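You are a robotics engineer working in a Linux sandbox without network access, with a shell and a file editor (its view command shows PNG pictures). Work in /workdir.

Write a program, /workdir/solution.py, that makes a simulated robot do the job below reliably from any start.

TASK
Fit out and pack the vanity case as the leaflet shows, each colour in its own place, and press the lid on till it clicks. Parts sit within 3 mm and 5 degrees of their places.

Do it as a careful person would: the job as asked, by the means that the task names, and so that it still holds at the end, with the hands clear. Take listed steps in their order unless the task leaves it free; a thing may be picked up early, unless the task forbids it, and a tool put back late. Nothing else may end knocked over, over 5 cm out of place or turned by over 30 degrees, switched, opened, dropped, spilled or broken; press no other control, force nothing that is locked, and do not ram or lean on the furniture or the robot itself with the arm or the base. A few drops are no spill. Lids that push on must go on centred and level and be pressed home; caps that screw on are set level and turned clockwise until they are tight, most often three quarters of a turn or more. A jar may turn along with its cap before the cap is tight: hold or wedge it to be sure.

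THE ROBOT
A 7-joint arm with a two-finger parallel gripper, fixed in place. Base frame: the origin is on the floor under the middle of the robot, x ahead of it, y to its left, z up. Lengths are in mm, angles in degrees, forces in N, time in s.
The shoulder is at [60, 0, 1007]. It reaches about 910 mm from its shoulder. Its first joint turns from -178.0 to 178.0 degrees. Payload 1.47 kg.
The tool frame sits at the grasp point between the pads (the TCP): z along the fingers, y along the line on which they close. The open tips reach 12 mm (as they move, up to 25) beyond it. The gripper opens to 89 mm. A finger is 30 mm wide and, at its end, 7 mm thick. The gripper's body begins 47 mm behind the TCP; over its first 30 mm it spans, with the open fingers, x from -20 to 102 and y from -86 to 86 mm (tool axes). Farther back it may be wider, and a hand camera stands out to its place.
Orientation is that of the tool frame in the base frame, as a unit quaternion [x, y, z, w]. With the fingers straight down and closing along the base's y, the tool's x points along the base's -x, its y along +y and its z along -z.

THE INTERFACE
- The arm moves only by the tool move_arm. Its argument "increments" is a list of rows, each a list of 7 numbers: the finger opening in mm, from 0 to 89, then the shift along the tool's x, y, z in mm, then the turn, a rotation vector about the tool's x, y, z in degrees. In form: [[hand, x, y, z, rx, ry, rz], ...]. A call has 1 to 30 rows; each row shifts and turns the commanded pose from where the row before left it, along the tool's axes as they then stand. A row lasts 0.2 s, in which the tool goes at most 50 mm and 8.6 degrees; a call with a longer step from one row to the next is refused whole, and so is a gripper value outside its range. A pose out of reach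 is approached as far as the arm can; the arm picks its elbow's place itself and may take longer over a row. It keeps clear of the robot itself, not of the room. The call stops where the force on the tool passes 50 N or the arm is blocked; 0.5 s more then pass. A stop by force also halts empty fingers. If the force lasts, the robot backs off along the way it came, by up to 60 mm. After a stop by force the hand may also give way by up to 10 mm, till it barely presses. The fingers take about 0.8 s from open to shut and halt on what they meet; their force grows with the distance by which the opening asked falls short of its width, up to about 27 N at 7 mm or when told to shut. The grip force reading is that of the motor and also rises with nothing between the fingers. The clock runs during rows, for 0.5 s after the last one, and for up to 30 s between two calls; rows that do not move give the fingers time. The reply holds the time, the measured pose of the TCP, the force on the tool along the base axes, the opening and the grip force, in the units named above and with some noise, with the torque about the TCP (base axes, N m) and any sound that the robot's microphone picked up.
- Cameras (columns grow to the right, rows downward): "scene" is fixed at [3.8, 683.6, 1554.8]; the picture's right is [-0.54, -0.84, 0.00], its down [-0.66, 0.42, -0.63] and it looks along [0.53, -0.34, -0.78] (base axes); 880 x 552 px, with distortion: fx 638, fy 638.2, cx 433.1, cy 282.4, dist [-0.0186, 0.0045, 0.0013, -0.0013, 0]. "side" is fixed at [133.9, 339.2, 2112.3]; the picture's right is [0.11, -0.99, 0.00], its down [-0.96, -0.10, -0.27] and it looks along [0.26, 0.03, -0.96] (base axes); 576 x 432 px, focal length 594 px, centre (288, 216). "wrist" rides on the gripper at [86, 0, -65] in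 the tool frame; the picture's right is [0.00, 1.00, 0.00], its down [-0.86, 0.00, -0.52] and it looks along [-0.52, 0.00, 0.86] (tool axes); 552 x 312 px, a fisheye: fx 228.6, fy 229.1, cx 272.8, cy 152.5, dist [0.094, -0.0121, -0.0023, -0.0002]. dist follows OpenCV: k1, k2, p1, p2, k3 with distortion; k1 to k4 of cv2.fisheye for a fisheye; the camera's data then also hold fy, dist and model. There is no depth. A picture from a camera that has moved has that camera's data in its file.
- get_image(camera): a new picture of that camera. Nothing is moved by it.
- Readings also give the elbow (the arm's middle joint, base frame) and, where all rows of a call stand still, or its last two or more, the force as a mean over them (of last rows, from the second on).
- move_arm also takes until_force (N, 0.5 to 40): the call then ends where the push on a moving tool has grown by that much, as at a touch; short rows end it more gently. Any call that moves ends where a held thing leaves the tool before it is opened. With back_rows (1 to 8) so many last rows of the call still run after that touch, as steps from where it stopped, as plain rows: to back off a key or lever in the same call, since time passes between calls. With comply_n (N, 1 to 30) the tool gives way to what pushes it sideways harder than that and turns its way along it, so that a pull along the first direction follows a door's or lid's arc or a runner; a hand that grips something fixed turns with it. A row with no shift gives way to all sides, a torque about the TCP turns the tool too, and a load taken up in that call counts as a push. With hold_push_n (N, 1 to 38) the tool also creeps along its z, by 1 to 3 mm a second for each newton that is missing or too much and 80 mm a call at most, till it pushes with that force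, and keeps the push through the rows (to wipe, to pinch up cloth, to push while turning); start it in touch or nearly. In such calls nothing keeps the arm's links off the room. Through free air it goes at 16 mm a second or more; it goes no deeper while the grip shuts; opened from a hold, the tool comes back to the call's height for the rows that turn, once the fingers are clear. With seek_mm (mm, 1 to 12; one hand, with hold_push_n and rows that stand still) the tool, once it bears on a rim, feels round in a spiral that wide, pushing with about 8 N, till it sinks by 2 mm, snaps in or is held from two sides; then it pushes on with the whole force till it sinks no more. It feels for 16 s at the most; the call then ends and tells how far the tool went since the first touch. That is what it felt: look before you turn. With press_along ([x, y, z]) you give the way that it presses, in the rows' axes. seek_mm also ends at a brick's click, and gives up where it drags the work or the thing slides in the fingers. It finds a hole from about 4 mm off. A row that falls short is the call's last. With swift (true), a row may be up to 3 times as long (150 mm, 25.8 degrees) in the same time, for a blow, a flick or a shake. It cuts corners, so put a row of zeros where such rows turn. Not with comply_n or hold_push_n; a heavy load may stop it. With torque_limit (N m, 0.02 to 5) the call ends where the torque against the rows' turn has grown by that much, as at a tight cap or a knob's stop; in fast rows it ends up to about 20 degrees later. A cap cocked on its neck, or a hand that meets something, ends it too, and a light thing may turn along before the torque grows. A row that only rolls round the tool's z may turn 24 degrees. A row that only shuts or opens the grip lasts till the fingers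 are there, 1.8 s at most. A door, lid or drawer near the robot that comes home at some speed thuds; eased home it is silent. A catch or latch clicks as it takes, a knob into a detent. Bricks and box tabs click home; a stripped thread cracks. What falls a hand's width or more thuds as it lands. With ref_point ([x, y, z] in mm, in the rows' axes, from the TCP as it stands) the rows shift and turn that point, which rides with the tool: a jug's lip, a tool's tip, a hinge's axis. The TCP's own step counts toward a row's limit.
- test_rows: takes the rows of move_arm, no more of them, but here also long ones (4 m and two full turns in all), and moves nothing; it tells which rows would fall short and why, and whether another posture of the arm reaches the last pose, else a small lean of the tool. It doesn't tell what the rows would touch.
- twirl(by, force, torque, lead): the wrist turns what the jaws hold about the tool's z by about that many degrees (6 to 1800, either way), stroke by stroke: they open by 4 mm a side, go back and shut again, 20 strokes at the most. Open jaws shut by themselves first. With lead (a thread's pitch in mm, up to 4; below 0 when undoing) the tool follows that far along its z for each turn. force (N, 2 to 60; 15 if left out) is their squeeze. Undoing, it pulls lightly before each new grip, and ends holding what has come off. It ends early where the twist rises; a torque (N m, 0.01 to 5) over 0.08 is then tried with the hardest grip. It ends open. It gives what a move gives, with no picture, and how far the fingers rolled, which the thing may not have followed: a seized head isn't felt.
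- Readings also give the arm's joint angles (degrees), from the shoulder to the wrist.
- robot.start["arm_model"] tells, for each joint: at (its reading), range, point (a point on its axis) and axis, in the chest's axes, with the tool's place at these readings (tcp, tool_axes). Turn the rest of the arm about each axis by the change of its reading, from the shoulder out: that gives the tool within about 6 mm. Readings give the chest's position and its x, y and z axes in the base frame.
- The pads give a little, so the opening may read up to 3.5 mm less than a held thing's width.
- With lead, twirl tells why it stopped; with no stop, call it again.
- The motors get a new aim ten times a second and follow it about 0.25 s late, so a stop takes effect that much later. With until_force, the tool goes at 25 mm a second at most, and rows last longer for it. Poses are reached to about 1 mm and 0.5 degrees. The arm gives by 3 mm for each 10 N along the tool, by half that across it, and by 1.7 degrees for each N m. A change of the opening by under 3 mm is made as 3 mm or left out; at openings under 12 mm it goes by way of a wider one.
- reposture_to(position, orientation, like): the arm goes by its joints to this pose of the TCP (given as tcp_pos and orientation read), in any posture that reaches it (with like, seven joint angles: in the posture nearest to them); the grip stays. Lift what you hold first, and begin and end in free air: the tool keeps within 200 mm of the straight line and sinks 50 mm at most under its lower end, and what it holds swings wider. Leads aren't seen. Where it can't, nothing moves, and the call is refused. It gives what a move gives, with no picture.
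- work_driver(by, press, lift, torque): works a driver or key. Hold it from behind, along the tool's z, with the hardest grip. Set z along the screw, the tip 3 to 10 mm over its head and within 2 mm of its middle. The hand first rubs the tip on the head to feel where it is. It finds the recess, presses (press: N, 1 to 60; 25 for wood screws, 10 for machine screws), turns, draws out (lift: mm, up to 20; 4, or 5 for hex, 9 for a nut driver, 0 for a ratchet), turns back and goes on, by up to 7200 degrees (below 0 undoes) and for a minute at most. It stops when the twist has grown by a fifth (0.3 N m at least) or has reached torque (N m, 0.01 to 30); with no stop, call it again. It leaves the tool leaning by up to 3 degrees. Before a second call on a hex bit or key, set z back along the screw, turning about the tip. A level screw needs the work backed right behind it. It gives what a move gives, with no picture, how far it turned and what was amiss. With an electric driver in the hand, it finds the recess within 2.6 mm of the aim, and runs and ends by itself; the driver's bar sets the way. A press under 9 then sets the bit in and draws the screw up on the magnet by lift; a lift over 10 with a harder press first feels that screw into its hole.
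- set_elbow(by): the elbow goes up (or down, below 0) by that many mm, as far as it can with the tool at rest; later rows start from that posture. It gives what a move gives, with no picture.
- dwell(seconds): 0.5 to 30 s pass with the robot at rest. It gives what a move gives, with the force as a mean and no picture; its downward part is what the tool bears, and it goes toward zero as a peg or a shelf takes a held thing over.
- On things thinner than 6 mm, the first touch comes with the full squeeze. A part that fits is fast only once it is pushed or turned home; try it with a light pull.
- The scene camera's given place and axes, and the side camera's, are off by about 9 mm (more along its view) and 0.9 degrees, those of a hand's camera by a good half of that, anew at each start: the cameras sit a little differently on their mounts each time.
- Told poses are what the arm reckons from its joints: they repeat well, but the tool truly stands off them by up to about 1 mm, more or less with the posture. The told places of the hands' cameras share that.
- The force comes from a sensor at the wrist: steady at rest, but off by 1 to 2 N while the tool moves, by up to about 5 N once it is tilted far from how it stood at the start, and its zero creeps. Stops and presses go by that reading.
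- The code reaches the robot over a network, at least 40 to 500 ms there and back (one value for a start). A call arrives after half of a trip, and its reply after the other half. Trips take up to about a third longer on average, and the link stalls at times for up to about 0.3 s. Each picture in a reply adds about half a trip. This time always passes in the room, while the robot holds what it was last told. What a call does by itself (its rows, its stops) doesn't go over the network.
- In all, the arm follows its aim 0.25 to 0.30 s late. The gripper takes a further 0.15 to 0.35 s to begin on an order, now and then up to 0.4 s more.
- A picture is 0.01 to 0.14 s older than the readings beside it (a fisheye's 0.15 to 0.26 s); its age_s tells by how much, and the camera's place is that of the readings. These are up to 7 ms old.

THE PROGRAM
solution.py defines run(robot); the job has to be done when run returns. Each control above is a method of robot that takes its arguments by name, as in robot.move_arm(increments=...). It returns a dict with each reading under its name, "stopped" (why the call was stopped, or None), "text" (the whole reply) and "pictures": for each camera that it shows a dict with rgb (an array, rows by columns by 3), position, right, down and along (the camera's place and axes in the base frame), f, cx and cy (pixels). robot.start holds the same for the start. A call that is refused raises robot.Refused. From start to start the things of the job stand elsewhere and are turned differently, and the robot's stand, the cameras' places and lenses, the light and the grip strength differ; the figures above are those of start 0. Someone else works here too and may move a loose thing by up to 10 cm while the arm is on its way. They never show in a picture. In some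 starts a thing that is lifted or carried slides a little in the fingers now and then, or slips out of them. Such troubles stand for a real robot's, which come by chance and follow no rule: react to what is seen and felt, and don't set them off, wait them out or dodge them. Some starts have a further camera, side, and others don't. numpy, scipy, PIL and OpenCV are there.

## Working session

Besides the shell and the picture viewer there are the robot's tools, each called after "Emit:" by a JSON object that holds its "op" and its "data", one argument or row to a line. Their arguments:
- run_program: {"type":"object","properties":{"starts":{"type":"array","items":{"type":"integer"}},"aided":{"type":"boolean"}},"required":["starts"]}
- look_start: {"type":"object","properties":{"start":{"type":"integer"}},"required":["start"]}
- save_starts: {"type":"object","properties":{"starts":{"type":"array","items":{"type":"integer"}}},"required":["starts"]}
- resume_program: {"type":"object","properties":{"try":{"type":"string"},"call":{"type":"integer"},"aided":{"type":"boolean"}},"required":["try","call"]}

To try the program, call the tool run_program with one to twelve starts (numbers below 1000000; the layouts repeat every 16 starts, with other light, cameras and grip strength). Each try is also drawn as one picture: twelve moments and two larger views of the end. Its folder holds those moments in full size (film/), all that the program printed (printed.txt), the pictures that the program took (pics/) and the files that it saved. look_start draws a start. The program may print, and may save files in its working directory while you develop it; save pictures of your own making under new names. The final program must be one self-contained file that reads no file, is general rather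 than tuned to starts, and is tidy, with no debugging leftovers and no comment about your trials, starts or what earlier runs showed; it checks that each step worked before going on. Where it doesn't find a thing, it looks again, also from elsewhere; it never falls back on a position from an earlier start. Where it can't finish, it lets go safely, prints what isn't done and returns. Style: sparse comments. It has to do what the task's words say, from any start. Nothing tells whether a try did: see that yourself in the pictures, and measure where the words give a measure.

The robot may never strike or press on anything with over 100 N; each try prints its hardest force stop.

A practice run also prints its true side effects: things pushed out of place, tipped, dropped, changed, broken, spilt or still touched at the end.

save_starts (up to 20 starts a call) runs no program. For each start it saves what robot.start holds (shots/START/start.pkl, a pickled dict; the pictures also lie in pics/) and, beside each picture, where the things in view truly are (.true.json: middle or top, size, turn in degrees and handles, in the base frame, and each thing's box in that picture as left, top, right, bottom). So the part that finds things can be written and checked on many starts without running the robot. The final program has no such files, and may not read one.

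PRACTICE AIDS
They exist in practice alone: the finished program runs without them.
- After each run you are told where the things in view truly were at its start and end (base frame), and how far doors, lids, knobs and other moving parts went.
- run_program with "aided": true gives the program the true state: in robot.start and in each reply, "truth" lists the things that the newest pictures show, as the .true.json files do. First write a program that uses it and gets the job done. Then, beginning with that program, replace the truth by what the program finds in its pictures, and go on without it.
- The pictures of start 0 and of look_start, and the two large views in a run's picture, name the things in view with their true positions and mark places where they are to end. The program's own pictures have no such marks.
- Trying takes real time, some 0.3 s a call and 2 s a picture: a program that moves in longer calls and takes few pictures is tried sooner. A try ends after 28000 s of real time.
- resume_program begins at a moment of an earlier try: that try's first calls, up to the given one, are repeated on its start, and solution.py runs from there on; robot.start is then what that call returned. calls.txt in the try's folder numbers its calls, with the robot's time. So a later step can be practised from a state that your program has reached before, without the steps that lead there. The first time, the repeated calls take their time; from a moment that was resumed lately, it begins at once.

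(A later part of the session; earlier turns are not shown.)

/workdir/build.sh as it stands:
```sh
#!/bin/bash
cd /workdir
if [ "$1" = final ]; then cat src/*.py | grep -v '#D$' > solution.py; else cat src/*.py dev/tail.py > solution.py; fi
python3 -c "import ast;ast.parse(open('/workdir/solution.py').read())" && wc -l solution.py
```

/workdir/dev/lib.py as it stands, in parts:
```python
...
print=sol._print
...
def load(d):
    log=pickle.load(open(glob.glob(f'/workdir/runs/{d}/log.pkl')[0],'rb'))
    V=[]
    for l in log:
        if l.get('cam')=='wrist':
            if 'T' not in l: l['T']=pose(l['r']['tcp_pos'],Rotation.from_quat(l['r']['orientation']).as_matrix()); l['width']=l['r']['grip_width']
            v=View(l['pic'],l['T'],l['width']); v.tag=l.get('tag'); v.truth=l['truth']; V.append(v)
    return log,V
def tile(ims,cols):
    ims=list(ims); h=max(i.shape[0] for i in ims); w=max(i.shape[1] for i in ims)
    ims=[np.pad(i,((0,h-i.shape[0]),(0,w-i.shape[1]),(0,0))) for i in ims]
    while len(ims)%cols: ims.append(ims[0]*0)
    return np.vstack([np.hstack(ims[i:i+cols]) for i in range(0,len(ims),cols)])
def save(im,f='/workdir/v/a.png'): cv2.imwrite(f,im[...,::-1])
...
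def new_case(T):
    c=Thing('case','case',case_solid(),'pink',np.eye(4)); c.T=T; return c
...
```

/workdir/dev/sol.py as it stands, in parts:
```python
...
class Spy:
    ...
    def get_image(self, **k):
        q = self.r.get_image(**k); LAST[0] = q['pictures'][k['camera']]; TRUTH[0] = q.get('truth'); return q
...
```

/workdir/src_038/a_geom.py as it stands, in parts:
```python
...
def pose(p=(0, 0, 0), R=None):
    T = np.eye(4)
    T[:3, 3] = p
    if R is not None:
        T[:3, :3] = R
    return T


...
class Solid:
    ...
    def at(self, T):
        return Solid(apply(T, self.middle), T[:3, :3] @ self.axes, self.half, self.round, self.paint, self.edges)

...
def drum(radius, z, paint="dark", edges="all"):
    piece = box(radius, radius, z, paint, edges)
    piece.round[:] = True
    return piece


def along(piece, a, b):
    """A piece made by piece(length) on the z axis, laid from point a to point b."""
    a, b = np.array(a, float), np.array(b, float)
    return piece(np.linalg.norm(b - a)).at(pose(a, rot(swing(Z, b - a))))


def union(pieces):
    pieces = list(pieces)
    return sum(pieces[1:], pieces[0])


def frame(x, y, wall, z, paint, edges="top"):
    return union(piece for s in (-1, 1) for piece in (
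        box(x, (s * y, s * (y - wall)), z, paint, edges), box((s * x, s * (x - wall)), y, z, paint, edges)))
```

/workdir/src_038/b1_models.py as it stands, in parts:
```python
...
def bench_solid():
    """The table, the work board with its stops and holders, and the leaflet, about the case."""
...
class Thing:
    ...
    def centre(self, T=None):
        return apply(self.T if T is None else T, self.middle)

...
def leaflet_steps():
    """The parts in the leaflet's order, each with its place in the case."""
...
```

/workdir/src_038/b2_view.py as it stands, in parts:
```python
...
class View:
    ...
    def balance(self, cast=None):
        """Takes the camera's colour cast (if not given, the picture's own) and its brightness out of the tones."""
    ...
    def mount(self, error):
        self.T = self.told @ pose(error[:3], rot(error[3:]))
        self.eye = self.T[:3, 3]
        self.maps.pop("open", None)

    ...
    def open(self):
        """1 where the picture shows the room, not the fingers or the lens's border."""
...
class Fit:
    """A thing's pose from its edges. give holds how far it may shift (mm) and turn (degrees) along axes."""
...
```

View /workdir/runs/039_start233/film.png

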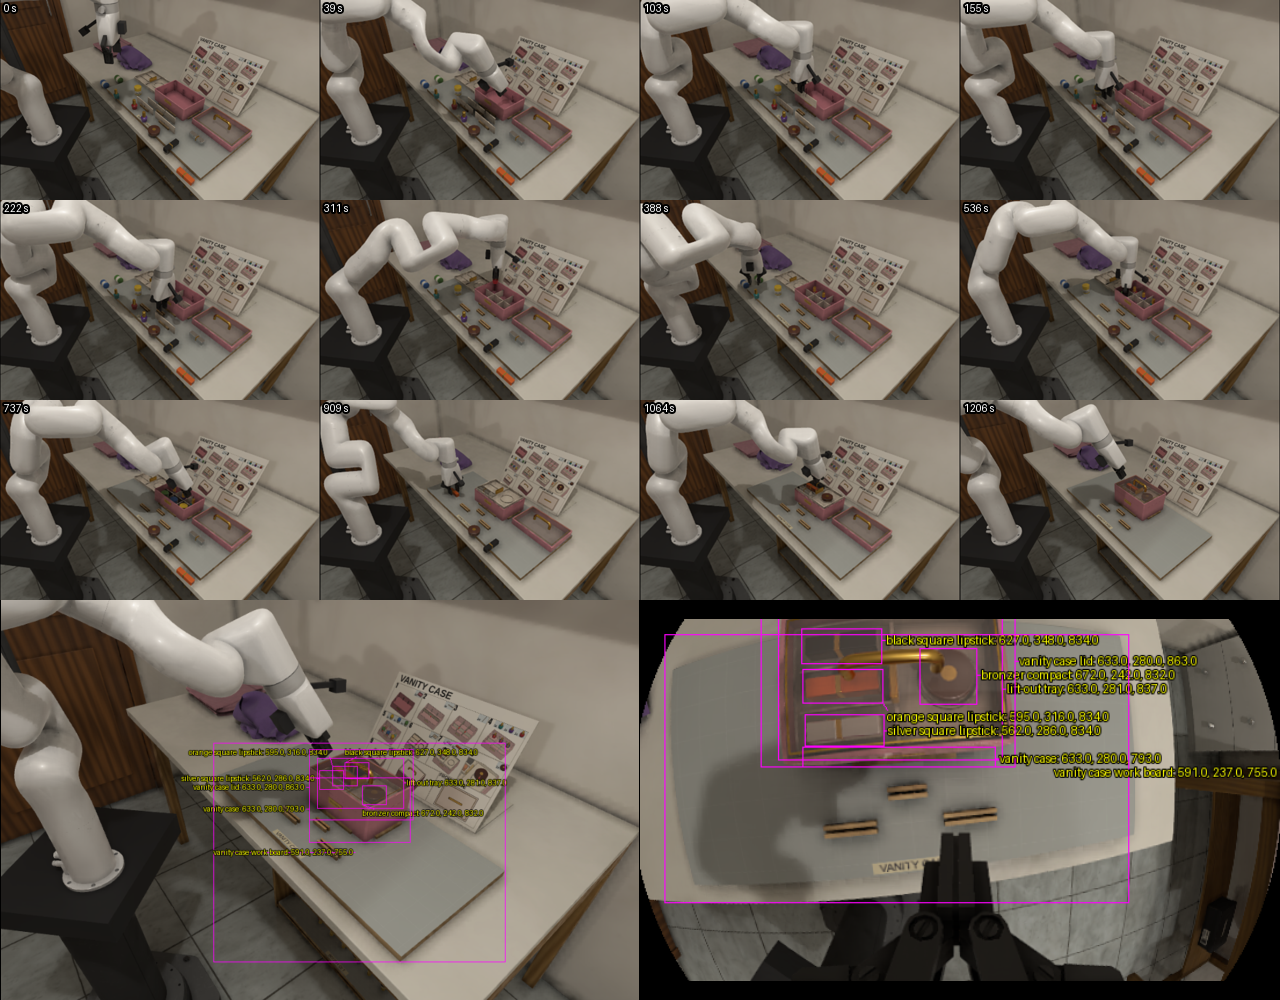

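```bash
cd /workdir; sed -n '/inspect tray/,$p' runs/039_start240/notes.txt | grep -v "plan\|recheck" | cut -c1-150; grep calibrated runs/039_start240/notes.txt; cat dev/endcheck.py | head -50; cat dev/lib.py | head -60
```

```text
 700.4 p73  inspect tray 0.81 1.45 1031 [0.66 0.11 0.17] [0.71 0.15] 
 700.4 p73  PRINT tray: in place
 706.0 p74  ends silver lipstick -0.87
 713.8 p74  take silver lipstick 74.40 [-0.19 -0.24  0.06] [ 0.8 -0.4 -0.9] [  22.   23.  -14.  134.  143.   32. -154.]
 713.8 p75  in hand 0.57 0.57 0.29 130 [0.43 0.03 0.  ] [-0.    0.    0.02] 74.40 
 725.9 p76  in hand 0.80 1.20 0.57 181 [-0.02  0.16  2.19] [ 0.07 -6.97 -0.01] 74.10 
 734.6 p76  feel 4 False 4.28 [-0.21 -0.21  0.2 ] [ 0.06 -0.04  0.01]
 737.6 p76  feel -1 True 2.38 [0.07 0.07 0.5 ] [ 0.01  0.02 -0.01]
 749.7 p78  locate silver lipstick [1.2] 
 749.7 p78  ends silver lipstick -1.44
 755.8 p79  ends silver lipstick -0.87
 763.0 p79  take silver lipstick 20.80 [-0.48  0.25  0.27] [0.4 0.1 0.2] [ 34.  26.  24. 118. -22.  33. -62.]
 763.0 p80  in hand 0.89 0.89 0.37 92 [0.25 0.   0.13] [-0.    0.02 -0.  ] 20.80 
 772.8 p81  in hand 0.99 0.99 0.45 111 [ 0.12 -0.03 -0.5 ] [ 0.05  0.33 -0.03] 20.80 
 772.8 p81  case 0.76 311 [ 0.18 -0.94  0.  ] -0.12
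 779.6 p81  feel 4 False 3.71 [ 0.14  0.28 -0.3 ] [-0.05  0.02  0.  ]
 782.8 p81  feel -1 True 1.11 [0.07 0.07 0.3 ] [-0.04 -0.02 -0.01]
 794.3 p83  case 0.81 446 [ 0.43 -1.07  0.  ] -0.04
 794.3 p83  ends silver lipstick -1.80
 794.3 p83  inspect silver lipstick 0.72 1.41 278 [-0.96  1.29  0.06] [1.62 0.18] 
 794.3 p83  PRINT silver lipstick: in place
 798.6 p84  ends orange lipstick -0.86
 805.9 p84  take orange lipstick 20.10 [-0.36 -0.12 -0.46] [-0.1 -0.1  0.1] [20. 44. -2. 84.  0. 46. 15.]
 805.9 p85  in hand 1.08 1.08 0.55 115 [-0.36  0.   -0.17] [ 0.    0.13 -0.01] 20.10 
 816.1 p86  in hand 1.21 1.21 0.59 115 [-0.23  0.06  1.06] [-0.02 -0.09  0.08] 20.10 
 816.1 p86  case 0.80 323 [ 0.61 -1.11  0.  ] -0.08
 822.7 p86  feel 4 False 4.13 [ 0.07  0.07 -0.6 ] [-0.01  0.    0.  ]
 826.0 p86  feel -1 True 1.73 [ 0.49 -0.07  0.2 ] [-0.02  0.05  0.  ]
 837.7 p88  case 0.81 509 [ 0.39 -0.98  0.  ] -0.05
 837.7 p88  ends orange lipstick -1.73
 837.7 p88  inspect orange lipstick 0.81 1.53 281 [ 0.25 -0.27  0.02] [0.37 0.03] 
 837.7 p88  PRINT orange lipstick: in place
 842.1 p89  ends black lipstick -0.59
 849.9 p89  take black lipstick 74.10 [0.06 0.18 0.21] [ 0.6 -0.2  2. ] [  3.  32.   9. 108.   6.  29. -37.]
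 849.9 p90  in hand 0.73 0.73 0.24 251 [-0.33  0.09 -0.09] [ 0.01 -0.05 -0.02] 74.10 
 861.1 p91  in hand 1.03 1.03 0.37 257 [-1.39  0.38  1.43] [-0.02 -4.76  0.01] 74.10 
 861.1 p91  case 0.79 354 [ 0.73 -0.64 -0.  ] -0.07
 868.6 p91  feel 4 False 3.87 [ 0.71  0.28 -0.9 ] [-0.01  0.1   0.03]
 872.1 p91  feel -1 True 0.47 [ 0.71 -0.43 -0.1 ] [0.04 0.13 0.03]
 882.0 p93  case 0.78 442 [ 0.51 -0.94 -0.  ] -0.01
 882.0 p93  ends black lipstick -1.03
 882.0 p93  inspect black lipstick 0.67 1.31 276 [ 1.16  1.47 -0.03] [1.88 0.5 ] 
 882.0 p93  nudge 7.89
 891.7 p93  take black lipstick 74.10 [ 0.3  -0.02  0.18] [ 0.5 -0.6 -0.7] [36. 57. 10. 52. -8. 59. -2.]
 891.7 p94  in hand 1.00 1.00 0.35 257 [0.66 0.15 0.19] [0.   0.01 0.01] 74.10 
 896.4 p94  feel -1 False 0.17 [1.2  0.49 1.9 ] [-0.06  0.06  0.  ]
 906.6 p96  case 0.79 444 [ 0.38 -0.78 -0.  ] -0.00
 906.6 p96  ends black lipstick -1.14
 906.6 p96  inspect black lipstick 0.71 1.36 279 [ 1.5   0.71 -0.01] [1.66 0.22] 
 906.6 p96  PRINT black lipstick: in place
 920.7 p97  take compact 56.10 [-0.17 -0.2   0.37] [ 0.4 -0.5 -0.4] [ 16.  55. -16.  67.   9.  59.  71.]
 920.7 p98  in hand 1.20 1.20 0.49 185 [ 0.4   0.03 -0.3 ] [-0.    0.24 -0.  ] 56.10 
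 932.1 p99  in hand 1.09 1.09 0.41 190 [-0.06  0.21 -1.26] [-0.05  2.74 -0.  ] 56.10 
 932.1 p99  case 0.78 351 [ 0.37 -0.8  -0.  ] -0.04
 941.0 p99  feel -1 False 0.05 [ 0.5   0.21 -0.6 ] [-0.05  0.06  0.  ]
 951.6 p101 case 0.76 438 [ 0.62 -0.8  -0.  ] -0.05
 951.6 p101 inspect compact 0.41 1.09 263 [0.03 0.06 0.91] [0.97 1.96] 
 951.6 p101 PRINT compact: in place
 959.7 p104 case 0.75 404 [ 0.43 -0.87 -0.  ] -0.03
 959.7 p104 audit silver lipstick 1.29 0.68 [-1.1   0.7   0.01]
 959.7 p104 audit orange lipstick 1.08 0.87 [ 0.26 -0.18  0.09]
 959.7 p104 audit black lipstick 1.27 0.54 [1.41 0.8  0.01]
 959.7 p104 audit compact 1.29 2.02 [ 0.77  0.09 -0.27]
 972.5 p105 take lid 12.10 [ 0.29 -0.45  0.11] [ 0.5 -0.4 -0.9] [ 25.  62. -11.  54.  14.  37.  60.]
 972.5 p106 in hand 1.16 1.16 0.64 423 [-0.26  0.04  0.34] [ 0.04  0.07 -0.09] 12.10 
 982.8 p107 in hand 1.14 1.14 0.59 409 [ 0.11  0.01 -0.05] [-0.22 -0.14  0.02] 12.10 
 982.8 p107 case loose 0.00 0
 982.8 p107 case 0.00 0 [ 0.43 -0.87 -0.  ] -0.03
 993.4 p107 feel -1 True 10.65 [ 1.13  0.28 -3.5 ] [0.01 0.1  0.06]
 997.8 p107 feel -1 True 2.42 [ 0.35 -0.78 -3.  ] [0.06 0.06 0.04]
 999.5 p107 bear [-2.8 -3.3  2.4] [0.08 0.04 0.03] 
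1000.8 p107 bear [-2.3 -2.7  3.1] [0.09 0.09 0.05] 
1002.0 p107 bear [-1.3 -1.3  3.8] [0.07 0.11 0.03] 
1003.3 p107 bear [-1.5 -1.3  3.8] [0.07 0.07 0.04] 
1004.7 p107 bear [-0.9 -1.6  6.6] [0.07 0.07 0.04] 
1006.2 p107 bear [-1.3 -2.   7.8] [0.07 0.1  0.05] 
1007.4 p107 bear [-2.6 -2.9  9.8] [0.18 0.02 0.04] 
1008.7 p107 bear [-1.7 -1.6  9.4] [0.18 0.   0.03] 
1010.1 p107 bear [-2.4 -2.2 11.6] [0.13 0.05 0.03] 
1011.6 p107 bear [-1.3 -2.1 12.5] [0.12 0.07 0.04] 
1012.8 p107 bear [-2.6 -3.3 13.9] [0.12 0.06 0.07] 
1014.1 p107 bear [-1.7 -2.  13.5] [0.15 0.02 0.06] 
1015.5 p107 bear [-2.9 -2.8 16.7] [0.15 0.01 0.06] 
1016.8 p107 bear [-0.5 -1.1 17.2] [0.15 0.   0.04] 
1018.0 p107 bear [-0.8 -1.4 18.2] [0.15 0.   0.05] 
1019.2 p107 bear [-1.3 -1.8 19.3] [0.16 0.01 0.05] 
1019.2 p107 REPLY None snap 12.10 [626.4 418.  904.2] False
1020.7 p107 bear [-3.9 -3.5 21.1] [ 0.19 -0.09  0.03] snap
1022.1 p107 bear [-3.6 -3.3 23. ] [ 0.11 -0.05  0.05] snap
1023.4 p107 bear [-1.  -1.9 22.9] [ 0.18 -0.08  0.06] snap
1024.6 p107 bear [-1.6 -2.2 24. ] [ 0.19 -0.08  0.04] snap
1027.1 p107 bear [ 7.5  3.5 12.9] [ 0.27 -0.3  -0.03] snap
1028.7 p107 bear [8.7 3.5 9.3] [ 0.32 -0.01  0.37] snap
1030.4 p107 bear [6.9 3.5 6.5] [ 0.18 -0.15  0.16] snap
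1031.8 p107 bear [6.7 3.1 4.9] [ 0.12 -0.11 -0.17] snap
1045.3 p109 case loose 0.00 0
1045.3 p109 case 0.00 0 [ 0.43 -0.87 -0.  ] -0.03
1045.3 p109 inspect lid 0.68 1.26 1195 [-0.15 -0.03  0.82] [0.82 0.11] 
1045.3 p109 PRINT lid: in place
1049.4 p109 PRINT The case is packed and its lid has clicked home.
cpu 94
  22.1 p3   calibrated [-3.17 -1.79  3.43 -0.45 -0.07 -0.31] 0.82 [633.03 421.22 757.93]
"""reads 'truly, at the end' lines from stdin"""
import sys,re,numpy as np
P={'long divider':(0,0,783),'red mini':(-70,35,790),'purple mini':(0,35,790),'teal mini':(70,35,790),'green travel':(-70,-35,787),'blue travel':(0,-35,787),'yellow travel':(70,-35,787),'lift-out':(0,0,837),'silver square':(-51.5,-44.7,834),'orange square':(-51.5,0,834),'black square':(-51.5,44.7,834),'bronzer':(55.3,0,832),'vanity case lid':(0,0,863)}
import pickle, glob, time, sys
src=''.join(open(f).read() for f in sorted(glob.glob('/workdir/src/*.py'))+['/workdir/dev/tail.py'])
import os
if open('/workdir/dev/sol.py').read()!=src: open('/workdir/dev/sol.py.%d'%os.getpid(),'w').write(src); os.replace('/workdir/dev/sol.py.%d'%os.getpid(),'/workdir/dev/sol.py')
sys.path.insert(0,'/workdir/dev')
from sol import *
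import sol
print=sol._print
np.set_printoptions(suppress=True,linewidth=200,precision=2)
def load(d):
    log=pickle.load(open(glob.glob(f'/workdir/runs/{d}/log.pkl')[0],'rb'))
    V=[]
    for l in log:
        if l.get('cam')=='wrist':
            if 'T' not in l: l['T']=pose(l['r']['tcp_pos'],Rotation.from_quat(l['r']['orientation']).as_matrix()); l['width']=l['r']['grip_width']
            v=View(l['pic'],l['T'],l['width']); v.tag=l.get('tag'); v.truth=l['truth']; V.append(v)
    return log,V
def tile(ims,cols):
    ims=list(ims); h=max(i.shape[0] for i in ims); w=max(i.shape[1] for i in ims)
    ims=[np.pad(i,((0,h-i.shape[0]),(0,w-i.shape[1]),(0,0))) for i in ims]
    while len(ims)%cols: ims.append(ims[0]*0)
    return np.vstack([np.hstack(ims[i:i+cols]) for i in range(0,len(ims),cols)])
def save(im,f='/workdir/v/a.png'): cv2.imwrite(f,im[...,::-1])
def draw(e,T,size=300,gain=1.5,text=''):
    v=e.view; uv=v.project(apply(T,e.points)); c=(uv.min(0)+uv.max(0))/2; r=max((uv.max(0)-uv.min(0)).max()/2+8,20); k=size/2/r
    M=np.array([[k,0,size/2-k*c[0]],[0,k,size/2-k*c[1]]])
    im=np.clip(cv2.warpAffine(v.rgb*(0.6+0.4*v.open()[...,None]).astype(np.float32),M,(size,size),flags=cv2.INTER_CUBIC)*gain,0,255).astype(np.uint8)
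    for p,s in zip(uv,e.support):
        q=M@[*p,1]; cv2.circle(im,(int(q[0]*16),int(q[1]*16)),20,(0,255,0) if s>.5 else (255,0,255),-1,cv2.LINE_AA,4)
    cv2.putText(im,text,(3,14),0,0.45,(255,255,0))
    return im
def truth_of0(th,truth):
    w=th.name.split()
    key={'bottle':w[0]+' mini','pot':w[0]+' travel','lipstick':w[0]+' square','tray':'tray','compact':'compact','lid':'case lid','divider':' '.join(w[-2:]),'case':'xx'}[th.kind]
    c=[t for t in truth if key in t['name']]
    if 'short' in key and len(c)==2: c.sort(key=lambda t:t['centre'][0]-t['centre'][1]); c=[c[w[0]=='right']]
    return c[0] if c else None
def true_pose(th,t):
    R=rot(Z*t['yaw'])
    return pose(np.array(t['centre'])-R@th.middle,R)
def new_case(T):
    c=Thing('case','case',case_solid(),'pink',np.eye(4)); c.T=T; return c
def prepared(d):
    log,V=load(d); C=log[0]['C']; case=new_case(C)
    import os
    f=f'/workdir/runs/{d}/cal.pkl'
    if os.path.exists(f): e,case.T=pickle.load(open(f,'rb'))
    else:
        e,q=calibrate(case,V[:10],bench_solid().at(C),np.zeros(6),(10,8,6,4,2.5,1.5,1,1)); pickle.dump((e,case.T),open(f,'wb'))
    for v in V: v.mount(e)
    return log,V,case
RUNS=[d.split('/')[-1] for d in sorted(glob.glob('/workdir/runs/009*'))]
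def nearest(V,c,n=4):
    ok=[v for v in V if sample(v.open(),v.project(c[None]),True)[0]]
    return sorted(ok,key=lambda v:np.linalg.norm(v.eye-c))[:n]
def true_world(log,V,case):
    things=list(leaflet_steps()); tr={}
    for th in things:
        t=truth_of0(th,log[0]['truth']); th.t=t; th.T=true_pose(th,t)
        if th.kind=='divider' : pass
```

```bash
cd /workdir/dev; export OMP_NUM_THREADS=1; cat > after.py <<'EOF'
from lib import *
import sys
def view_of(l):
    pic=dict(l['pic'],rgb=cv2.imdecode(l['pic']['rgb'],1)); v=View(pic,l['T'],l['width']); v.mount(l['error']); v.balance(l['cast']); return v
def go(d,show=False):
    log=pickle.load(open(f'/workdir/runs/{d}/log.pkl','rb'))
    L=log[-1]; V=[view_of(l) for l in log[-2:]]
    things=list(leaflet_steps())
    for t,(T,done) in zip(things,L['things']): t.T=T
    case=new_case(L['case']); lid=things[-1]
    handle=union([along(lambda n: drum(7,(0,n)),(-40,0,60),(40,0,60))]).at(lid.T)
    out=[]; ims=[]
    lf=Fit(lid,lid.T,V,union([bench_solid().at(L['bench']),case.solid.at(case.T)]),(3,3,3,1.5,1.5,2))
    for t in things[10:14]:
        w=union([o.solid.at(o.T) for o in things[:-1] if o is not t]+[handle,frame(109.8,74.8,10,(0.5,30.4)).at(lid.T)])
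        fs=[Fit(t,t.T@pose(s),V,w,(5,5,.2,.1,.1,5)) for s in ((0,0,0),(3,0,0),(-3,0,0),(0,3,0),(0,-3,0))]
        f=max(fs,key=lambda f:f.quality)
        out.append(f"{t.name[:4]} {((t.centre(f.T)-t.centre())@case.T[:3,:3])[:2].round(1)} q{f.quality:.2f}")
    print(d,'lid',((lf.T[:3,3]-case.T[:3,3])@case.T[:3,:3])[:2].round(1),*out)
    if show: save(tile([cv2.resize(view_of(l).rgb.astype(np.uint8),None,fx=2,fy=2,interpolation=cv2.INTER_CUBIC) for l in (log[-7],log[-1])],1))
for d in sys.argv[1:]: go(d,len(sys.argv)==2)
EOF
python3 after.py $(cd ../runs; ls -d 038* 039*); python3 after.py 039_start240
```

```text
Traceback (most recent call last):
  File "/workdir/dev/after.py", line 21, in <module>
    for d in sys.argv[1:]: go(d,len(sys.argv)==2)
                           ~~^^^^^^^^^^^^^^^^^^^^
  File "/workdir/dev/after.py", line 15, in go
    w=union([o.solid.at(o.T) for o in things[:-1] if o is not t]+[handle,frame(109.8,74.8,10,(0.5,30.4)).at(lid.T)])
                                                                         ~~~~~^^^^^^^^^^^^^^^^^^^^^^^^^^
TypeError: frame() missing 1 required positional argument: 'paint'
Traceback (most recent call last):
  File "/workdir/dev/after.py", line 21, in <module>
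    for d in sys.argv[1:]: go(d,len(sys.argv)==2)
                           ~~^^^^^^^^^^^^^^^^^^^^
  File "/workdir/dev/after.py", line 15, in go
    w=union([o.solid.at(o.T) for o in things[:-1] if o is not t]+[handle,frame(109.8,74.8,10,(0.5,30.4)).at(lid.T)])
                                                                         ~~~~~^^^^^^^^^^^^^^^^^^^^^^^^^^
TypeError: frame() missing 1 required positional argument: 'paint'
```

View /workdir/v/a.png

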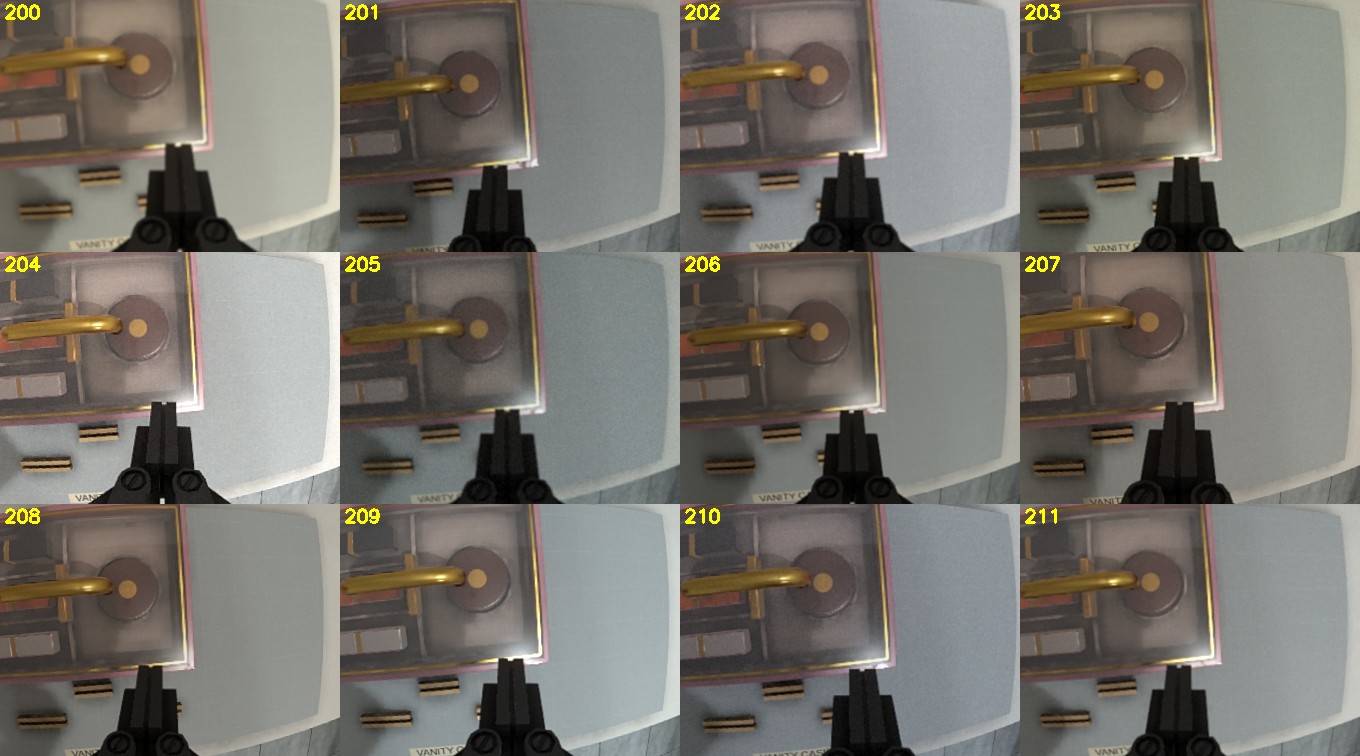

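```bash
cd /workdir/dev; export OMP_NUM_THREADS=1; sed -i 's/(0.5,30.4)).at/(0.5,30.4),"pink").at/' after.py; python3 after.py $(cd ../runs; ls -d 038* 039*); python3 after.py 039_start240
```

```text
038_start217 lid [-0.1  0. ] silv [ 0.3 -0.2] q0.53 oran [-0.1 -0.5] q0.59 blac [-0.4  0.3] q0.40 comp [ 0.3 -0.2] q0.33
038_start219 lid [-0.5 -1.9] silv [-1.4 -1.2] q0.52 oran [-0.9 -1.8] q0.54 blac [-1.  -0.9] q0.36 comp [-0.5 -1.9] q0.32
038_start220 lid [ 0.7 -0.8] silv [-0.7 -1. ] q0.51 oran [-0.1 -2. ] q0.47 blac [-0.3 -1.3] q0.37 comp [-0.1 -1.5] q0.34
038_start221 lid [ 0.3 -0.2] silv [-0.1 -0.2] q0.54 oran [ 0.3 -0.7] q0.48 blac [ 0.3 -0. ] q0.38 comp [-1.2  0.5] q0.29
038_start222 lid [ 0.3 -1.1] silv [ 0.1 -1. ] q0.56 oran [ 0.1 -1.5] q0.51 blac [-0.3 -0.5] q0.42 comp [ 0.3 -0.7] q0.39
038_start223 lid [0.3 0.2] silv [-0.2  0.1] q0.58 oran [-0.  -0.8] q0.43 blac [-0.2  0.2] q0.33 comp [0.2 0.3] q0.29
038_start224 lid [-0.4 -0.1] silv [-0.4 -1.4] q0.54 oran [ 0.2 -1.3] q0.57 blac [ 0.1 -1.6] q0.39 comp [-0.5 -0.9] q0.30
038_start225 lid [ 0.2 -1.4] silv [-0.8 -1.4] q0.54 oran [-0.5 -1.4] q0.57 blac [-0.8 -1.2] q0.39 comp [-0.7 -1.5] q0.33
038_start226 lid [ 0.1 -0.4] silv [ 0.3 -0.9] q0.58 oran [ 0.3 -1.7] q0.52 blac [-0.2 -0.8] q0.45 comp [-0.1 -0.5] q0.37
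038_start227 lid [ 0.1 -0.2] silv [0.1 0.4] q0.62 oran [ 0.1 -0.2] q0.57 blac [-0.   0.8] q0.37 comp [-1.3  2.3] q0.28
038_start228 lid [-0.2 -0. ] silv [-0.2 -0.1] q0.54 oran [-0.1 -0.9] q0.46 blac [-0.2  0.1] q0.38 comp [ 0.3 -0.2] q0.35
038_start229 lid [ 0.8 -1.5] silv [-0.7 -1.3] q0.54 oran [-0.1 -1.5] q0.45 blac [-0.  -1.3] q0.45 comp [ 0.1 -2.3] q0.39
039_start230 lid [-0.8 -1.4] silv [-0.5 -1.7] q0.50 oran [-0.4 -2.1] q0.51 blac [-0.8 -1.1] q0.36 comp [-0.4 -1.3] q0.35
039_start231 lid [-0.6 -1.2] silv [-1.3 -1.4] q0.51 oran [-0.5 -1.6] q0.51 blac [-0.7 -0.9] q0.38 comp [-0.9 -1.7] q0.38
039_start232 lid [-0.5  0.3] silv [-0.7  0.2] q0.53 oran [-0.2  0.1] q0.59 blac [-0.4  0.4] q0.45 comp [ 0. -0.] q0.37
039_start233 lid [ 0.4 -0.1] silv [-0.6 -0.6] q0.53 oran [-0.3 -1. ] q0.52 blac [-0.5 -0.3] q0.38 comp [ 0.1 -0.7] q0.30
039_start234 lid [0.1 0.2] silv [-0.2  0.4] q0.53 oran [ 0.3 -0.1] q0.56 blac [0.2 0.6] q0.38 comp [-0.2  0.6] q0.25
039_start235 lid [-0.8 -0.7] silv [-1.7 -0.6] q0.53 oran [-1.5 -1.7] q0.49 blac [-1.3 -0.9] q0.39 comp [-1.2 -1.6] q0.37
039_start236 lid [-1.  -0.7] silv [-0.8 -1.5] q0.52 oran [ 0.3 -2.7] q0.56 blac [-0.3 -2.7] q0.39 comp [-0.9 -0.2] q0.25
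039_start237 lid [0.8 0.4] silv [0.6 0.1] q0.48 oran [ 0.8 -0.6] q0.52 blac [0.6 0.2] q0.34 comp [0.8 0.1] q0.33
039_start238 lid [-0.  -1.5] silv [-0.1 -1.2] q0.50 oran [ 0.3 -1.6] q0.51 blac [-0.1 -0.8] q0.33 comp [ 0.5 -1.5] q0.30
039_start239 lid [-0.2  0.2] silv [-0.2 -0.2] q0.56 oran [-0.1 -0.6] q0.55 blac [-0.3  0.2] q0.39 comp [ 0.1 -0. ] q0.36
039_start240 lid [ 0.2 -0. ] silv [-0.2 -1.2] q0.52 oran [-0.1 -2.4] q0.56 blac [-0.4 -2.5] q0.40 comp [-0.7 -0.3] q0.28
039_start241 lid [-0.4 -0.7] silv [ 0.3 -0.9] q0.54 oran [ 0.9 -1.8] q0.52 blac [ 0.7 -0.8] q0.37 comp [ 0.4 -0.9] q0.39
039_start240 lid [ 0.2 -0. ] silv [-0.2 -1.2] q0.52 oran [-0.1 -2.4] q0.56 blac [-0.4 -2.5] q0.40 comp [-0.7 -0.3] q0.28
```

View /workdir/v/a.png

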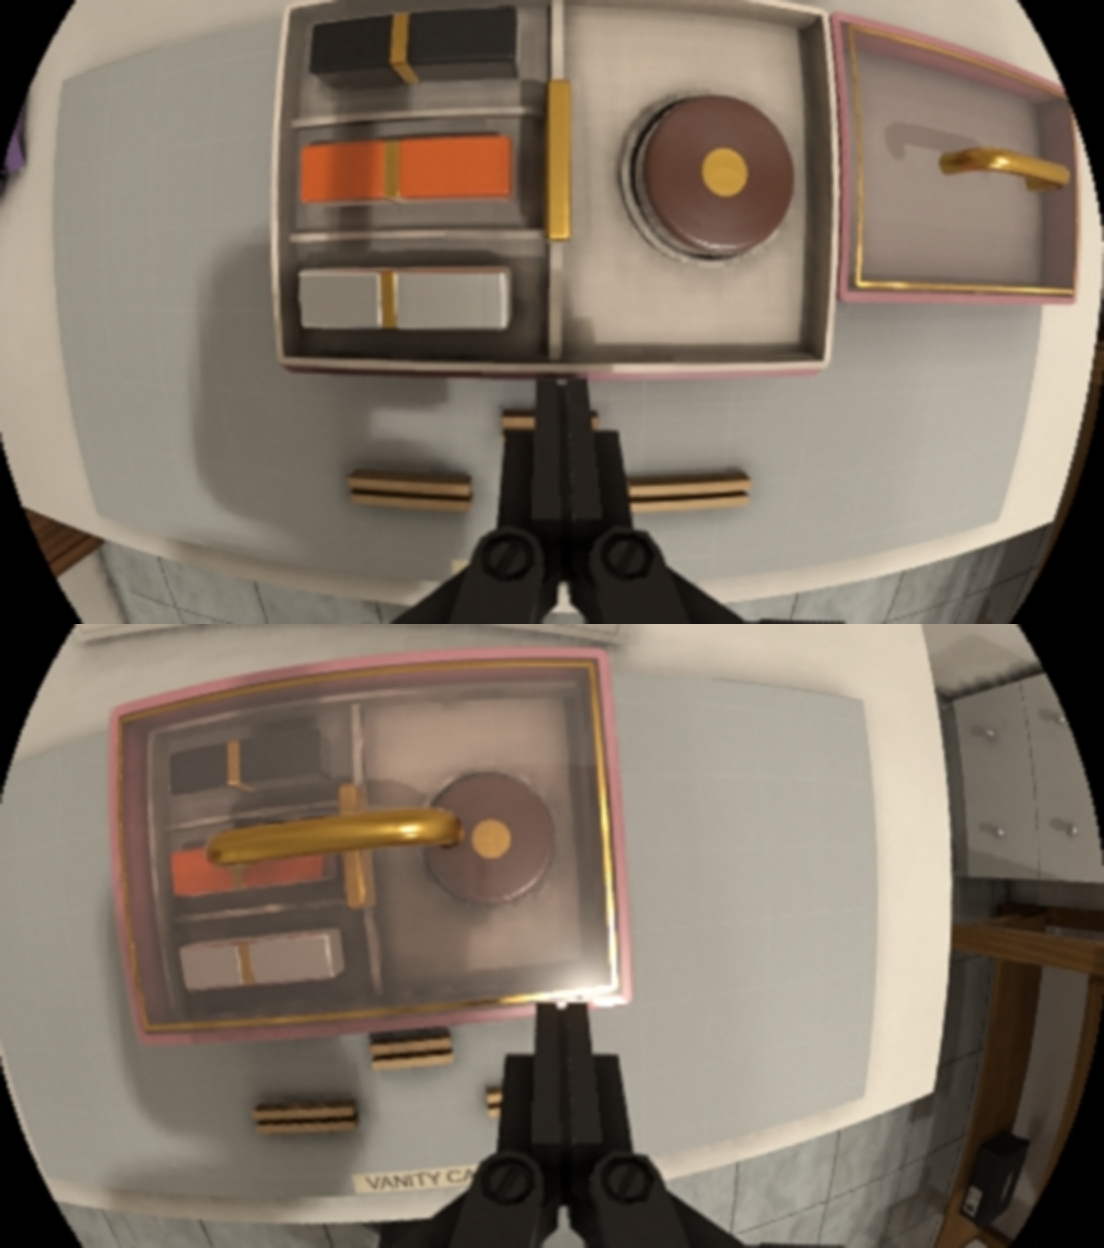

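```bash
cd /workdir; for s in 038_start224 039_start236 038_start220 039_start239; do echo == $s; sed -n '/take lid/,$p' runs/$s/notes.txt | grep -v "plan\|recheck\|case\|in hand" | cut -c1-110 | awk '/snap/{f=1} f||/feel/' ; done; for s in runs/038* runs/039*; do echo $s $(grep "bear.*snap" $s/notes.txt | python3 -c "
import sys,re,numpy as np
F=np.array([re.search(r'\[(.*?)\]',l)[1].split() for l in sys.stdin],float); print(len(F), 'peak z',F[:,2].max(), 'lat',np.hypot(F[:,0],F[:,1]).round(0), 'z', F[:,2].round(0))"); done
```

```text
== 038_start224
 879.7 p97  feel -1 True 8.78 [-0.21 -0.21 -2.4 ] [ 0.01 -0.02 -0.01]
 882.4 p97  feel -1 True 8.78 [-0.28 -0.14 -2.3 ] [ 0.   -0.03 -0.02]
 903.8 p97  REPLY None snap 12.00 [626.4 417.3 904.5] False
 905.0 p97  bear [-4.1 -2.4 18.6] [ 0.16 -0.07 -0.04] snap
 906.2 p97  bear [-0.9 -0.7 18.8] [-0.02 -0.18 -0.11] snap
 908.2 p97  bear [ 5.9  3.3 11.1] [ 0.15 -0.24  0.17] snap
 909.8 p97  bear [5.9 3.3 7.6] [0.22 0.04 0.31] snap
 911.2 p97  bear [4.9 3.7 5.7] [-0.14 -0.38 -0.36] snap
 912.9 p97  bear [2.7 1.1 4.6] [0.09 0.08 0.09] snap
 926.3 p99  inspect lid 0.69 1.28 1177 [-0.36 -0.11  0.4 ] [0.5  0.21] 
 926.3 p99  PRINT lid: in place
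cpu 91
== 039_start236
1047.7 p111 feel -1 True 10.08 [ 0.57  0.42 -0.2 ] [ 0.14  0.31 -0.02]
1050.9 p111 feel -1 True 9.79 [ 0.35  0.5  -1.8 ] [0.02 0.21 0.01]
1077.4 p111 REPLY None snap 12.00 [663.4 314.9 902.3] False
1078.9 p111 bear [-4.1 -2.1 22.2] [ 0.09 -0.03  0.  ] snap
1080.4 p111 bear [-3.2 -1.7 23.1] [0.   0.01 0.05] snap
1081.8 p111 bear [-1.9 -0.7 23.5] [ 0.01 -0.03 -0.05] snap
1083.1 p111 bear [-2.5 -1.2 24.5] [ 0.13  0.05 -0.12] snap
1085.6 p111 bear [ 7.5  2.5 13.7] [ 0.11 -0.12  0.08] snap
1087.3 p111 bear [9.2 4.3 8.2] [ 0.01 -0.07  0.02] snap
1088.9 p111 bear [5.7 2.6 7.3] [ 0.01 -0.22 -0.21] snap
1090.4 p111 bear [5.4 1.7 5.8] [0.19 0.12 0.07] snap
1104.4 p113 inspect lid 0.65 1.24 1184 [-0.96 -1.21  1.36] [2.05 0.21] 
1104.4 p113 PRINT lid: in place
cpu 93
== 038_start220
1103.7 p102 feel -1 True 11.29 [-0.35  0.35 -2.  ] [-0.1  -0.06 -0.06]
1108.8 p102 feel -1 True 3.37 [-0.14 -0.14 -1.8 ] [-0.09 -0.04 -0.04]
1133.2 p102 REPLY None snap 11.90 [660.6 313.2 904.6] False
1135.0 p102 bear [-3.9 -3.  23.6] [ 0.11 -0.02 -0.14] snap
1136.7 p102 bear [-2.  -2.1 24.3] [-0.03 -0.12 -0.14] snap
1138.3 p102 bear [-2.1 -1.6 25.5] [-0.02 -0.13  0.05] snap
1139.8 p102 bear [-0.4 -0.6 26.5] [ 0.17 -0.05 -0.09] snap
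1142.5 p102 bear [ 6.2  4.8 13.6] [ 0.22 -0.29 -0.08] snap
1144.5 p102 bear [9.  6.5 8.5] [-0.08 -0.14 -0.11] snap
1146.3 p102 bear [5.6 4.6 6.7] [ 0.03 -0.21 -0.16] snap
1148.1 p102 bear [1.6 1.  6.4] [-0.08  0.01  0.25] snap
1163.5 p104 inspect lid 0.63 1.20 1164 [ 0.52 -0.59  1.16] [1.49 0.39] 
1163.5 p104 PRINT lid: in place
cpu 91
== 039_start239
1105.3 p113 feel -1 True 2.15 [-0.49 -0.92 -2.8 ] [ 0.06 -0.01  0.01]
1126.3 p113 REPLY None snap 11.90 [630.  418.9 906. ] False
1127.6 p113 bear [-2.8 -1.  20.4] [ 0.05 -0.21 -0.05] snap
1129.9 p113 bear [ 5.   2.5 10.1] [ 0.15 -0.35  0.04] snap
1131.6 p113 bear [6.8 4.  5.7] [ 0.16 -0.2  -0.01] snap
1133.1 p113 bear [3.  1.2 4.9] [-0.01 -0.1   0.05] snap
1134.6 p113 bear [3.9 1.9 2.5] [-0.02 -0.2   0.02] snap
1147.8 p115 inspect lid 0.68 1.27 1191 [-0.49 -0.01  0.72] [0.86 0.09] 
1147.8 p115 PRINT lid: in place
cpu 93
runs/038_start217 5 peak z 20.4 lat [4. 8. 7. 4. 6.] z [20. 8. 6. 4. 1.]
runs/038_start219 5 peak z 19.1 lat [4. 5. 4. 5. 3.] z [19. 8. 6. 3. 3.]
runs/038_start220 8 peak z 26.5 lat [ 5. 3. 3. 1. 8. 11. 7. 2.] z [24. 24. 26. 26. 14. 8. 7. 6.]
runs/038_start221 7 peak z 22.8 lat [2. 3. 1. 8. 7. 5. 4.] z [21. 23. 22. 7. 4. 2. 2.]
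runs/038_start222 7 peak z 22.1 lat [3. 2. 1. 6. 4. 3. 3.] z [21. 22. 21. 9. 4. 2. 1.]
runs/038_start223 8 peak z 26.7 lat [ 3. 2. 3. 1. 10. 13. 7. 7.] z [24. 26. 27. 27. 14. 9. 8. 5.]
runs/038_start224 6 peak z 18.8 lat [5. 1. 7. 7. 6. 3.] z [19. 19. 11. 8. 6. 5.]
runs/038_start225 8 peak z 25.6 lat [3. 3. 4. 1. 7. 8. 6. 5.] z [22. 24. 26. 26. 12. 7. 5. 4.]
runs/038_start226 8 peak z 26.0 lat [ 5. 3. 1. 2. 10. 10. 7. 7.] z [23. 24. 25. 26. 12. 9. 6. 5.]
runs/038_start227 6 peak z 20.8 lat [3. 3. 9. 6. 4. 4.] z [21. 21. 8. 5. 5. 2.]
runs/038_start228 6 peak z 21.1 lat [2. 2. 8. 9. 4. 3.] z [21. 21. 9. 5. 4. 4.]
runs/038_start229 8 peak z 25.2 lat [5. 3. 1. 2. 7. 8. 7. 4.] z [24. 24. 24. 25. 9. 4. 2. 2.]
runs/039_start230 7 peak z 21.2 lat [3. 4. 1. 4. 4. 4. 2.] z [20. 21. 20. 7. 2. -0. 2.]
runs/039_start231 7 peak z 24.9 lat [6. 3. 1. 7. 7. 6. 4.] z [24. 23. 25. 10. 5. 3. 2.]
runs/039_start232 6 peak z 21.4 lat [2. 2. 3. 2. 3. 2.] z [21. 21. 10. 5. 2. 2.]
runs/039_start233 5 peak z 19.9 lat [2. 8. 5. 7. 5.] z [20. 8. 6. 4. 3.]
runs/039_start234 8 peak z 25.7 lat [6. 3. 1. 1. 9. 9. 9. 5.] z [24. 24. 24. 26. 13. 8. 6. 6.]
runs/039_start235 5 peak z 21.3 lat [5. 8. 7. 3. 6.] z [21. 10. 7. 7. 3.]
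runs/039_start236 8 peak z 24.5 lat [ 5. 4. 2. 3. 8. 10. 6. 6.] z [22. 23. 24. 24. 14. 8. 7. 6.]
runs/039_start237 7 peak z 21.8 lat [4. 3. 1. 6. 6. 4. 3.] z [21. 21. 22. 8. 3. 2. 2.]
runs/039_start238 8 peak z 28.2 lat [3. 2. 4. 2. 6. 7. 4. 2.] z [24. 25. 28. 28. 10. 5. 3. 1.]
runs/039_start239 5 peak z 20.4 lat [3. 6. 8. 3. 4.] z [20. 10. 6. 5. 2.]
runs/039_start240 8 peak z 24.0 lat [5. 5. 2. 3. 8. 9. 8. 7.] z [21. 23. 23. 24. 13. 9. 6. 5.]
runs/039_start241 8 peak z 22.0 lat [3. 0. 1. 0. 7. 8. 6. 3.] z [21. 21. 21. 22. 11. 6. 4. 4.]
```

```bash
cd /workdir; cat dev/mkresume.py; cat dev/hook_lid.py; cat dev/lidstate.py; tail -62 runs/039_start240/calls.txt | paste - - - -; tail -62 runs/039_start236/calls.txt | paste - - - -;  tail -62 runs/038_start224/calls.txt | paste - - - -
```

```text
"""mkresume.py RUN PIC [hookfile]: debug build that starts from picture PIC of RUN with that run's state"""
from lib import *
import subprocess, base64
run,i=sys.argv[1],int(sys.argv[2]); L=rlog(run); l=L[i]
state=dict(error=L[-1]['error'].tolist(),cast=np.asarray(L[-1]['cast']).tolist(),bench=L[-1]['bench'].tolist(),case=l['case'].tolist(),things=[(None if T is None else T.tolist(),bool(d)) for T,d in l['things']])
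calls=[x.split() for x in open(f'/workdir/runs/{run}/calls.txt')]; pics=[c[0] for c in calls if c[-1]=='get_image']
subprocess.run(['/workdir/build.sh'])
with open('/workdir/solution.py','a') as f:
    f.write(f'''
STATE = {state!r}
def _resume_init(self, robot):
    self.robot, self.shoulder, self.heard = robot, np.array([59.8, 0, 1007.1]), ""
    self.read(robot.dwell(seconds=0.5)); self.aim = self.T; self.opening = float(self.width); ARM[:] = [self]
Arm.__init__ = _resume_init
def _restore(S):
    S.error, S.cast, S.bench, S.case.T = np.array(STATE['error']), np.float32(STATE['cast']), np.array(STATE['bench']), np.array(STATE['case'])
    S.fixtures = bench_solid().at(S.bench)
    for t, (T, d) in zip(S.things, STATE['things']): t.T, t.done, t.lost = None if T is None else np.array(T), d, not d
Scene.find_case, Scene.take_stock = _restore, lambda S: None
''')
    for extra in sys.argv[3:]: f.write((open(extra).read() if extra.endswith('.py') else extra)+'\n')
print('call',pics[i])
_move, _nest = Arm.move, Packer.nest
def watch(P, tag):
    q = P.arm.robot.r.get_image(camera="scene"); t = {x['name']: x for x in q['truth']}
    t.update({x['name']: x for x in P.arm.robot.r.get_image(camera="wrist")['truth']})
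    B = inv(P.scene.bench)
    note(tag, (P.arm.force @ P.scene.bench[:3, :3]).round(1), (P.arm.moment @ P.scene.bench[:3, :3]).round(2), P.arm.heard, ' '.join(f"{k.split()[-1][:3] if 'lip' not in k else k[:3]} {apply(B, x['centre']).round(1)}{x.get('tilt') or ''}" for k, x in t.items() if 'centre' in x and (any(w in k for w in ('lipstick', 'lid')) or k == 'vanity case')))
def _watched_nest(self, T):
    P = self
    def move(arm, *a, **k):
        r = _move(arm, *a, **k)
        if P.held: watch(P, f"{P.height_over(T):.1f}")
        elif not getattr(P, 'seen', 0): P.seen = 1; watch(P, 'after')
        return r
    Arm.move = move
    return _nest(self, T)
Packer.nest = _watched_nest
_r0=_restore
def _r1(S):
    _r0(S)
    for t in S.things[:-1]: t.done=True
    S.things[-1].lost=False
Scene.find_case=_r1
Packer.audit_under=lambda s,c:None
468 946.1 s move_arm	469 949.0 s move_arm	470 949.1 s get_image	471 951.6 s move_arm
472 951.7 s get_image	473 954.8 s move_arm	474 954.9 s get_image	475 957.2 s move_arm
476 957.3 s get_image	477 959.7 s move_arm	478 959.8 s get_image	479 961.5 s test_rows
480 961.6 s test_rows	481 965.9 s move_arm	482 966.0 s get_image	483 968.2 s move_arm
484 971.1 s move_arm	485 972.5 s move_arm	486 972.6 s get_image	487 975.5 s move_arm
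488 978.8 s move_arm	489 982.8 s move_arm	490 983.0 s get_image	491 987.4 s move_arm
492 990.0 s move_arm	493 992.3 s move_arm	494 993.4 s dwell	495 996.7 s move_arm
496 997.8 s dwell	497 999.5 s move_arm	498 1000.8 s move_arm	499 1002.0 s move_arm
500 1003.3 s move_arm	501 1004.7 s move_arm	502 1006.2 s move_arm	503 1007.4 s move_arm
504 1008.7 s move_arm	505 1010.1 s move_arm	506 1011.6 s move_arm	507 1012.8 s move_arm
508 1014.1 s move_arm	509 1015.5 s move_arm	510 1016.8 s move_arm	511 1018.0 s move_arm
512 1019.2 s move_arm	513 1020.7 s move_arm	514 1022.1 s move_arm	515 1023.4 s move_arm
516 1024.6 s move_arm	517 1027.1 s move_arm	518 1028.7 s move_arm	519 1030.4 s move_arm
520 1031.8 s move_arm	521 1033.7 s move_arm	522 1036.2 s move_arm	523 1038.2 s move_arm
524 1042.7 s move_arm	525 1042.8 s get_image	526 1045.3 s move_arm	527 1045.4 s get_image
528 1047.1 s move_arm	529 1049.4 s move_arm		
481 999.4 s get_image	482 1003.0 s move_arm	483 1003.2 s get_image	484 1005.5 s move_arm
485 1005.6 s get_image	486 1008.9 s move_arm	487 1009.0 s get_image	488 1011.7 s move_arm
489 1011.9 s get_image	490 1012.6 s test_rows	491 1012.8 s test_rows	492 1017.1 s move_arm
493 1017.3 s get_image	494 1020.6 s move_arm	495 1024.4 s move_arm	496 1026.1 s move_arm
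497 1026.3 s get_image	498 1029.4 s move_arm	499 1032.8 s move_arm	500 1036.9 s move_arm
501 1037.1 s get_image	502 1041.3 s move_arm	503 1044.1 s move_arm	504 1046.5 s move_arm
505 1047.7 s dwell	506 1049.7 s move_arm	507 1050.9 s dwell	508 1053.9 s move_arm
509 1055.1 s dwell	510 1056.8 s move_arm	511 1058.1 s move_arm	512 1059.5 s move_arm
513 1060.8 s move_arm	514 1062.3 s move_arm	515 1063.7 s move_arm	516 1065.0 s move_arm
517 1066.3 s move_arm	518 1067.9 s move_arm	519 1069.2 s move_arm	520 1070.5 s move_arm
521 1071.9 s move_arm	522 1073.4 s move_arm	523 1074.7 s move_arm	524 1076.0 s move_arm
525 1077.4 s move_arm	526 1078.9 s move_arm	527 1080.4 s move_arm	528 1081.8 s move_arm
529 1083.1 s move_arm	530 1085.6 s move_arm	531 1087.3 s move_arm	532 1088.9 s move_arm
533 1090.4 s move_arm	534 1092.3 s move_arm	535 1094.9 s move_arm	536 1097.0 s move_arm
537 1101.5 s move_arm	538 1101.7 s get_image	539 1104.4 s move_arm	540 1104.6 s get_image
541 1106.5 s move_arm	542 1108.8 s move_arm		
420 827.6 s move_arm	421 830.0 s move_arm	422 831.2 s move_arm	423 834.4 s move_arm
424 834.5 s get_image	425 837.0 s move_arm	426 837.1 s get_image	427 840.0 s move_arm
428 840.1 s get_image	429 842.6 s move_arm	430 842.7 s get_image	431 844.9 s move_arm
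432 845.0 s get_image	433 847.0 s test_rows	434 847.0 s test_rows	435 851.2 s move_arm
436 851.3 s get_image	437 853.5 s move_arm	438 856.3 s move_arm	439 857.8 s move_arm
440 857.9 s get_image	441 861.1 s move_arm	442 864.3 s move_arm	443 868.3 s move_arm
444 868.4 s get_image	445 873.2 s move_arm	446 875.8 s move_arm	447 878.7 s move_arm
448 879.7 s dwell	449 881.3 s move_arm	450 882.4 s dwell	451 885.1 s move_arm
452 886.1 s dwell	453 887.7 s move_arm	454 888.9 s move_arm	455 890.1 s move_arm
456 891.3 s move_arm	457 892.7 s move_arm	458 893.9 s move_arm	459 895.1 s move_arm
460 896.3 s move_arm	461 897.7 s move_arm	462 898.9 s move_arm	463 900.1 s move_arm
464 901.2 s move_arm	465 902.7 s move_arm	466 903.8 s move_arm	467 905.0 s move_arm
468 906.2 s move_arm	469 908.2 s move_arm	470 909.8 s move_arm	471 911.2 s move_arm
472 912.9 s move_arm	473 915.1 s move_arm	474 917.5 s move_arm	475 919.3 s move_arm
476 923.7 s move_arm	477 923.8 s get_image	478 926.3 s move_arm	479 926.4 s get_image
480 928.0 s move_arm	481 930.2 s move_arm		
```

```bash
cd /workdir; cat > solution.py <<'EOF'
import numpy as np
def run(robot):
    U, V = np.array([1, -1, 0]) / 2 ** .5, np.array([1, 1, 0]) / 2 ** .5
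    q = robot.get_image(camera="wrist"); t = {x['name']: x for x in q['truth']}
    t.update({x['name']: x for x in robot.get_image(camera="scene")['truth']})
    for k, x in t.items():
        if 'lipstick' in k or 'lid' in k or k == 'vanity case' or 'tray' in k:
            print(k, {a: b for a, b in x.items() if a in ('centre', 'yaw', 'tilt')})
EOF
```

```text
(no output)
```

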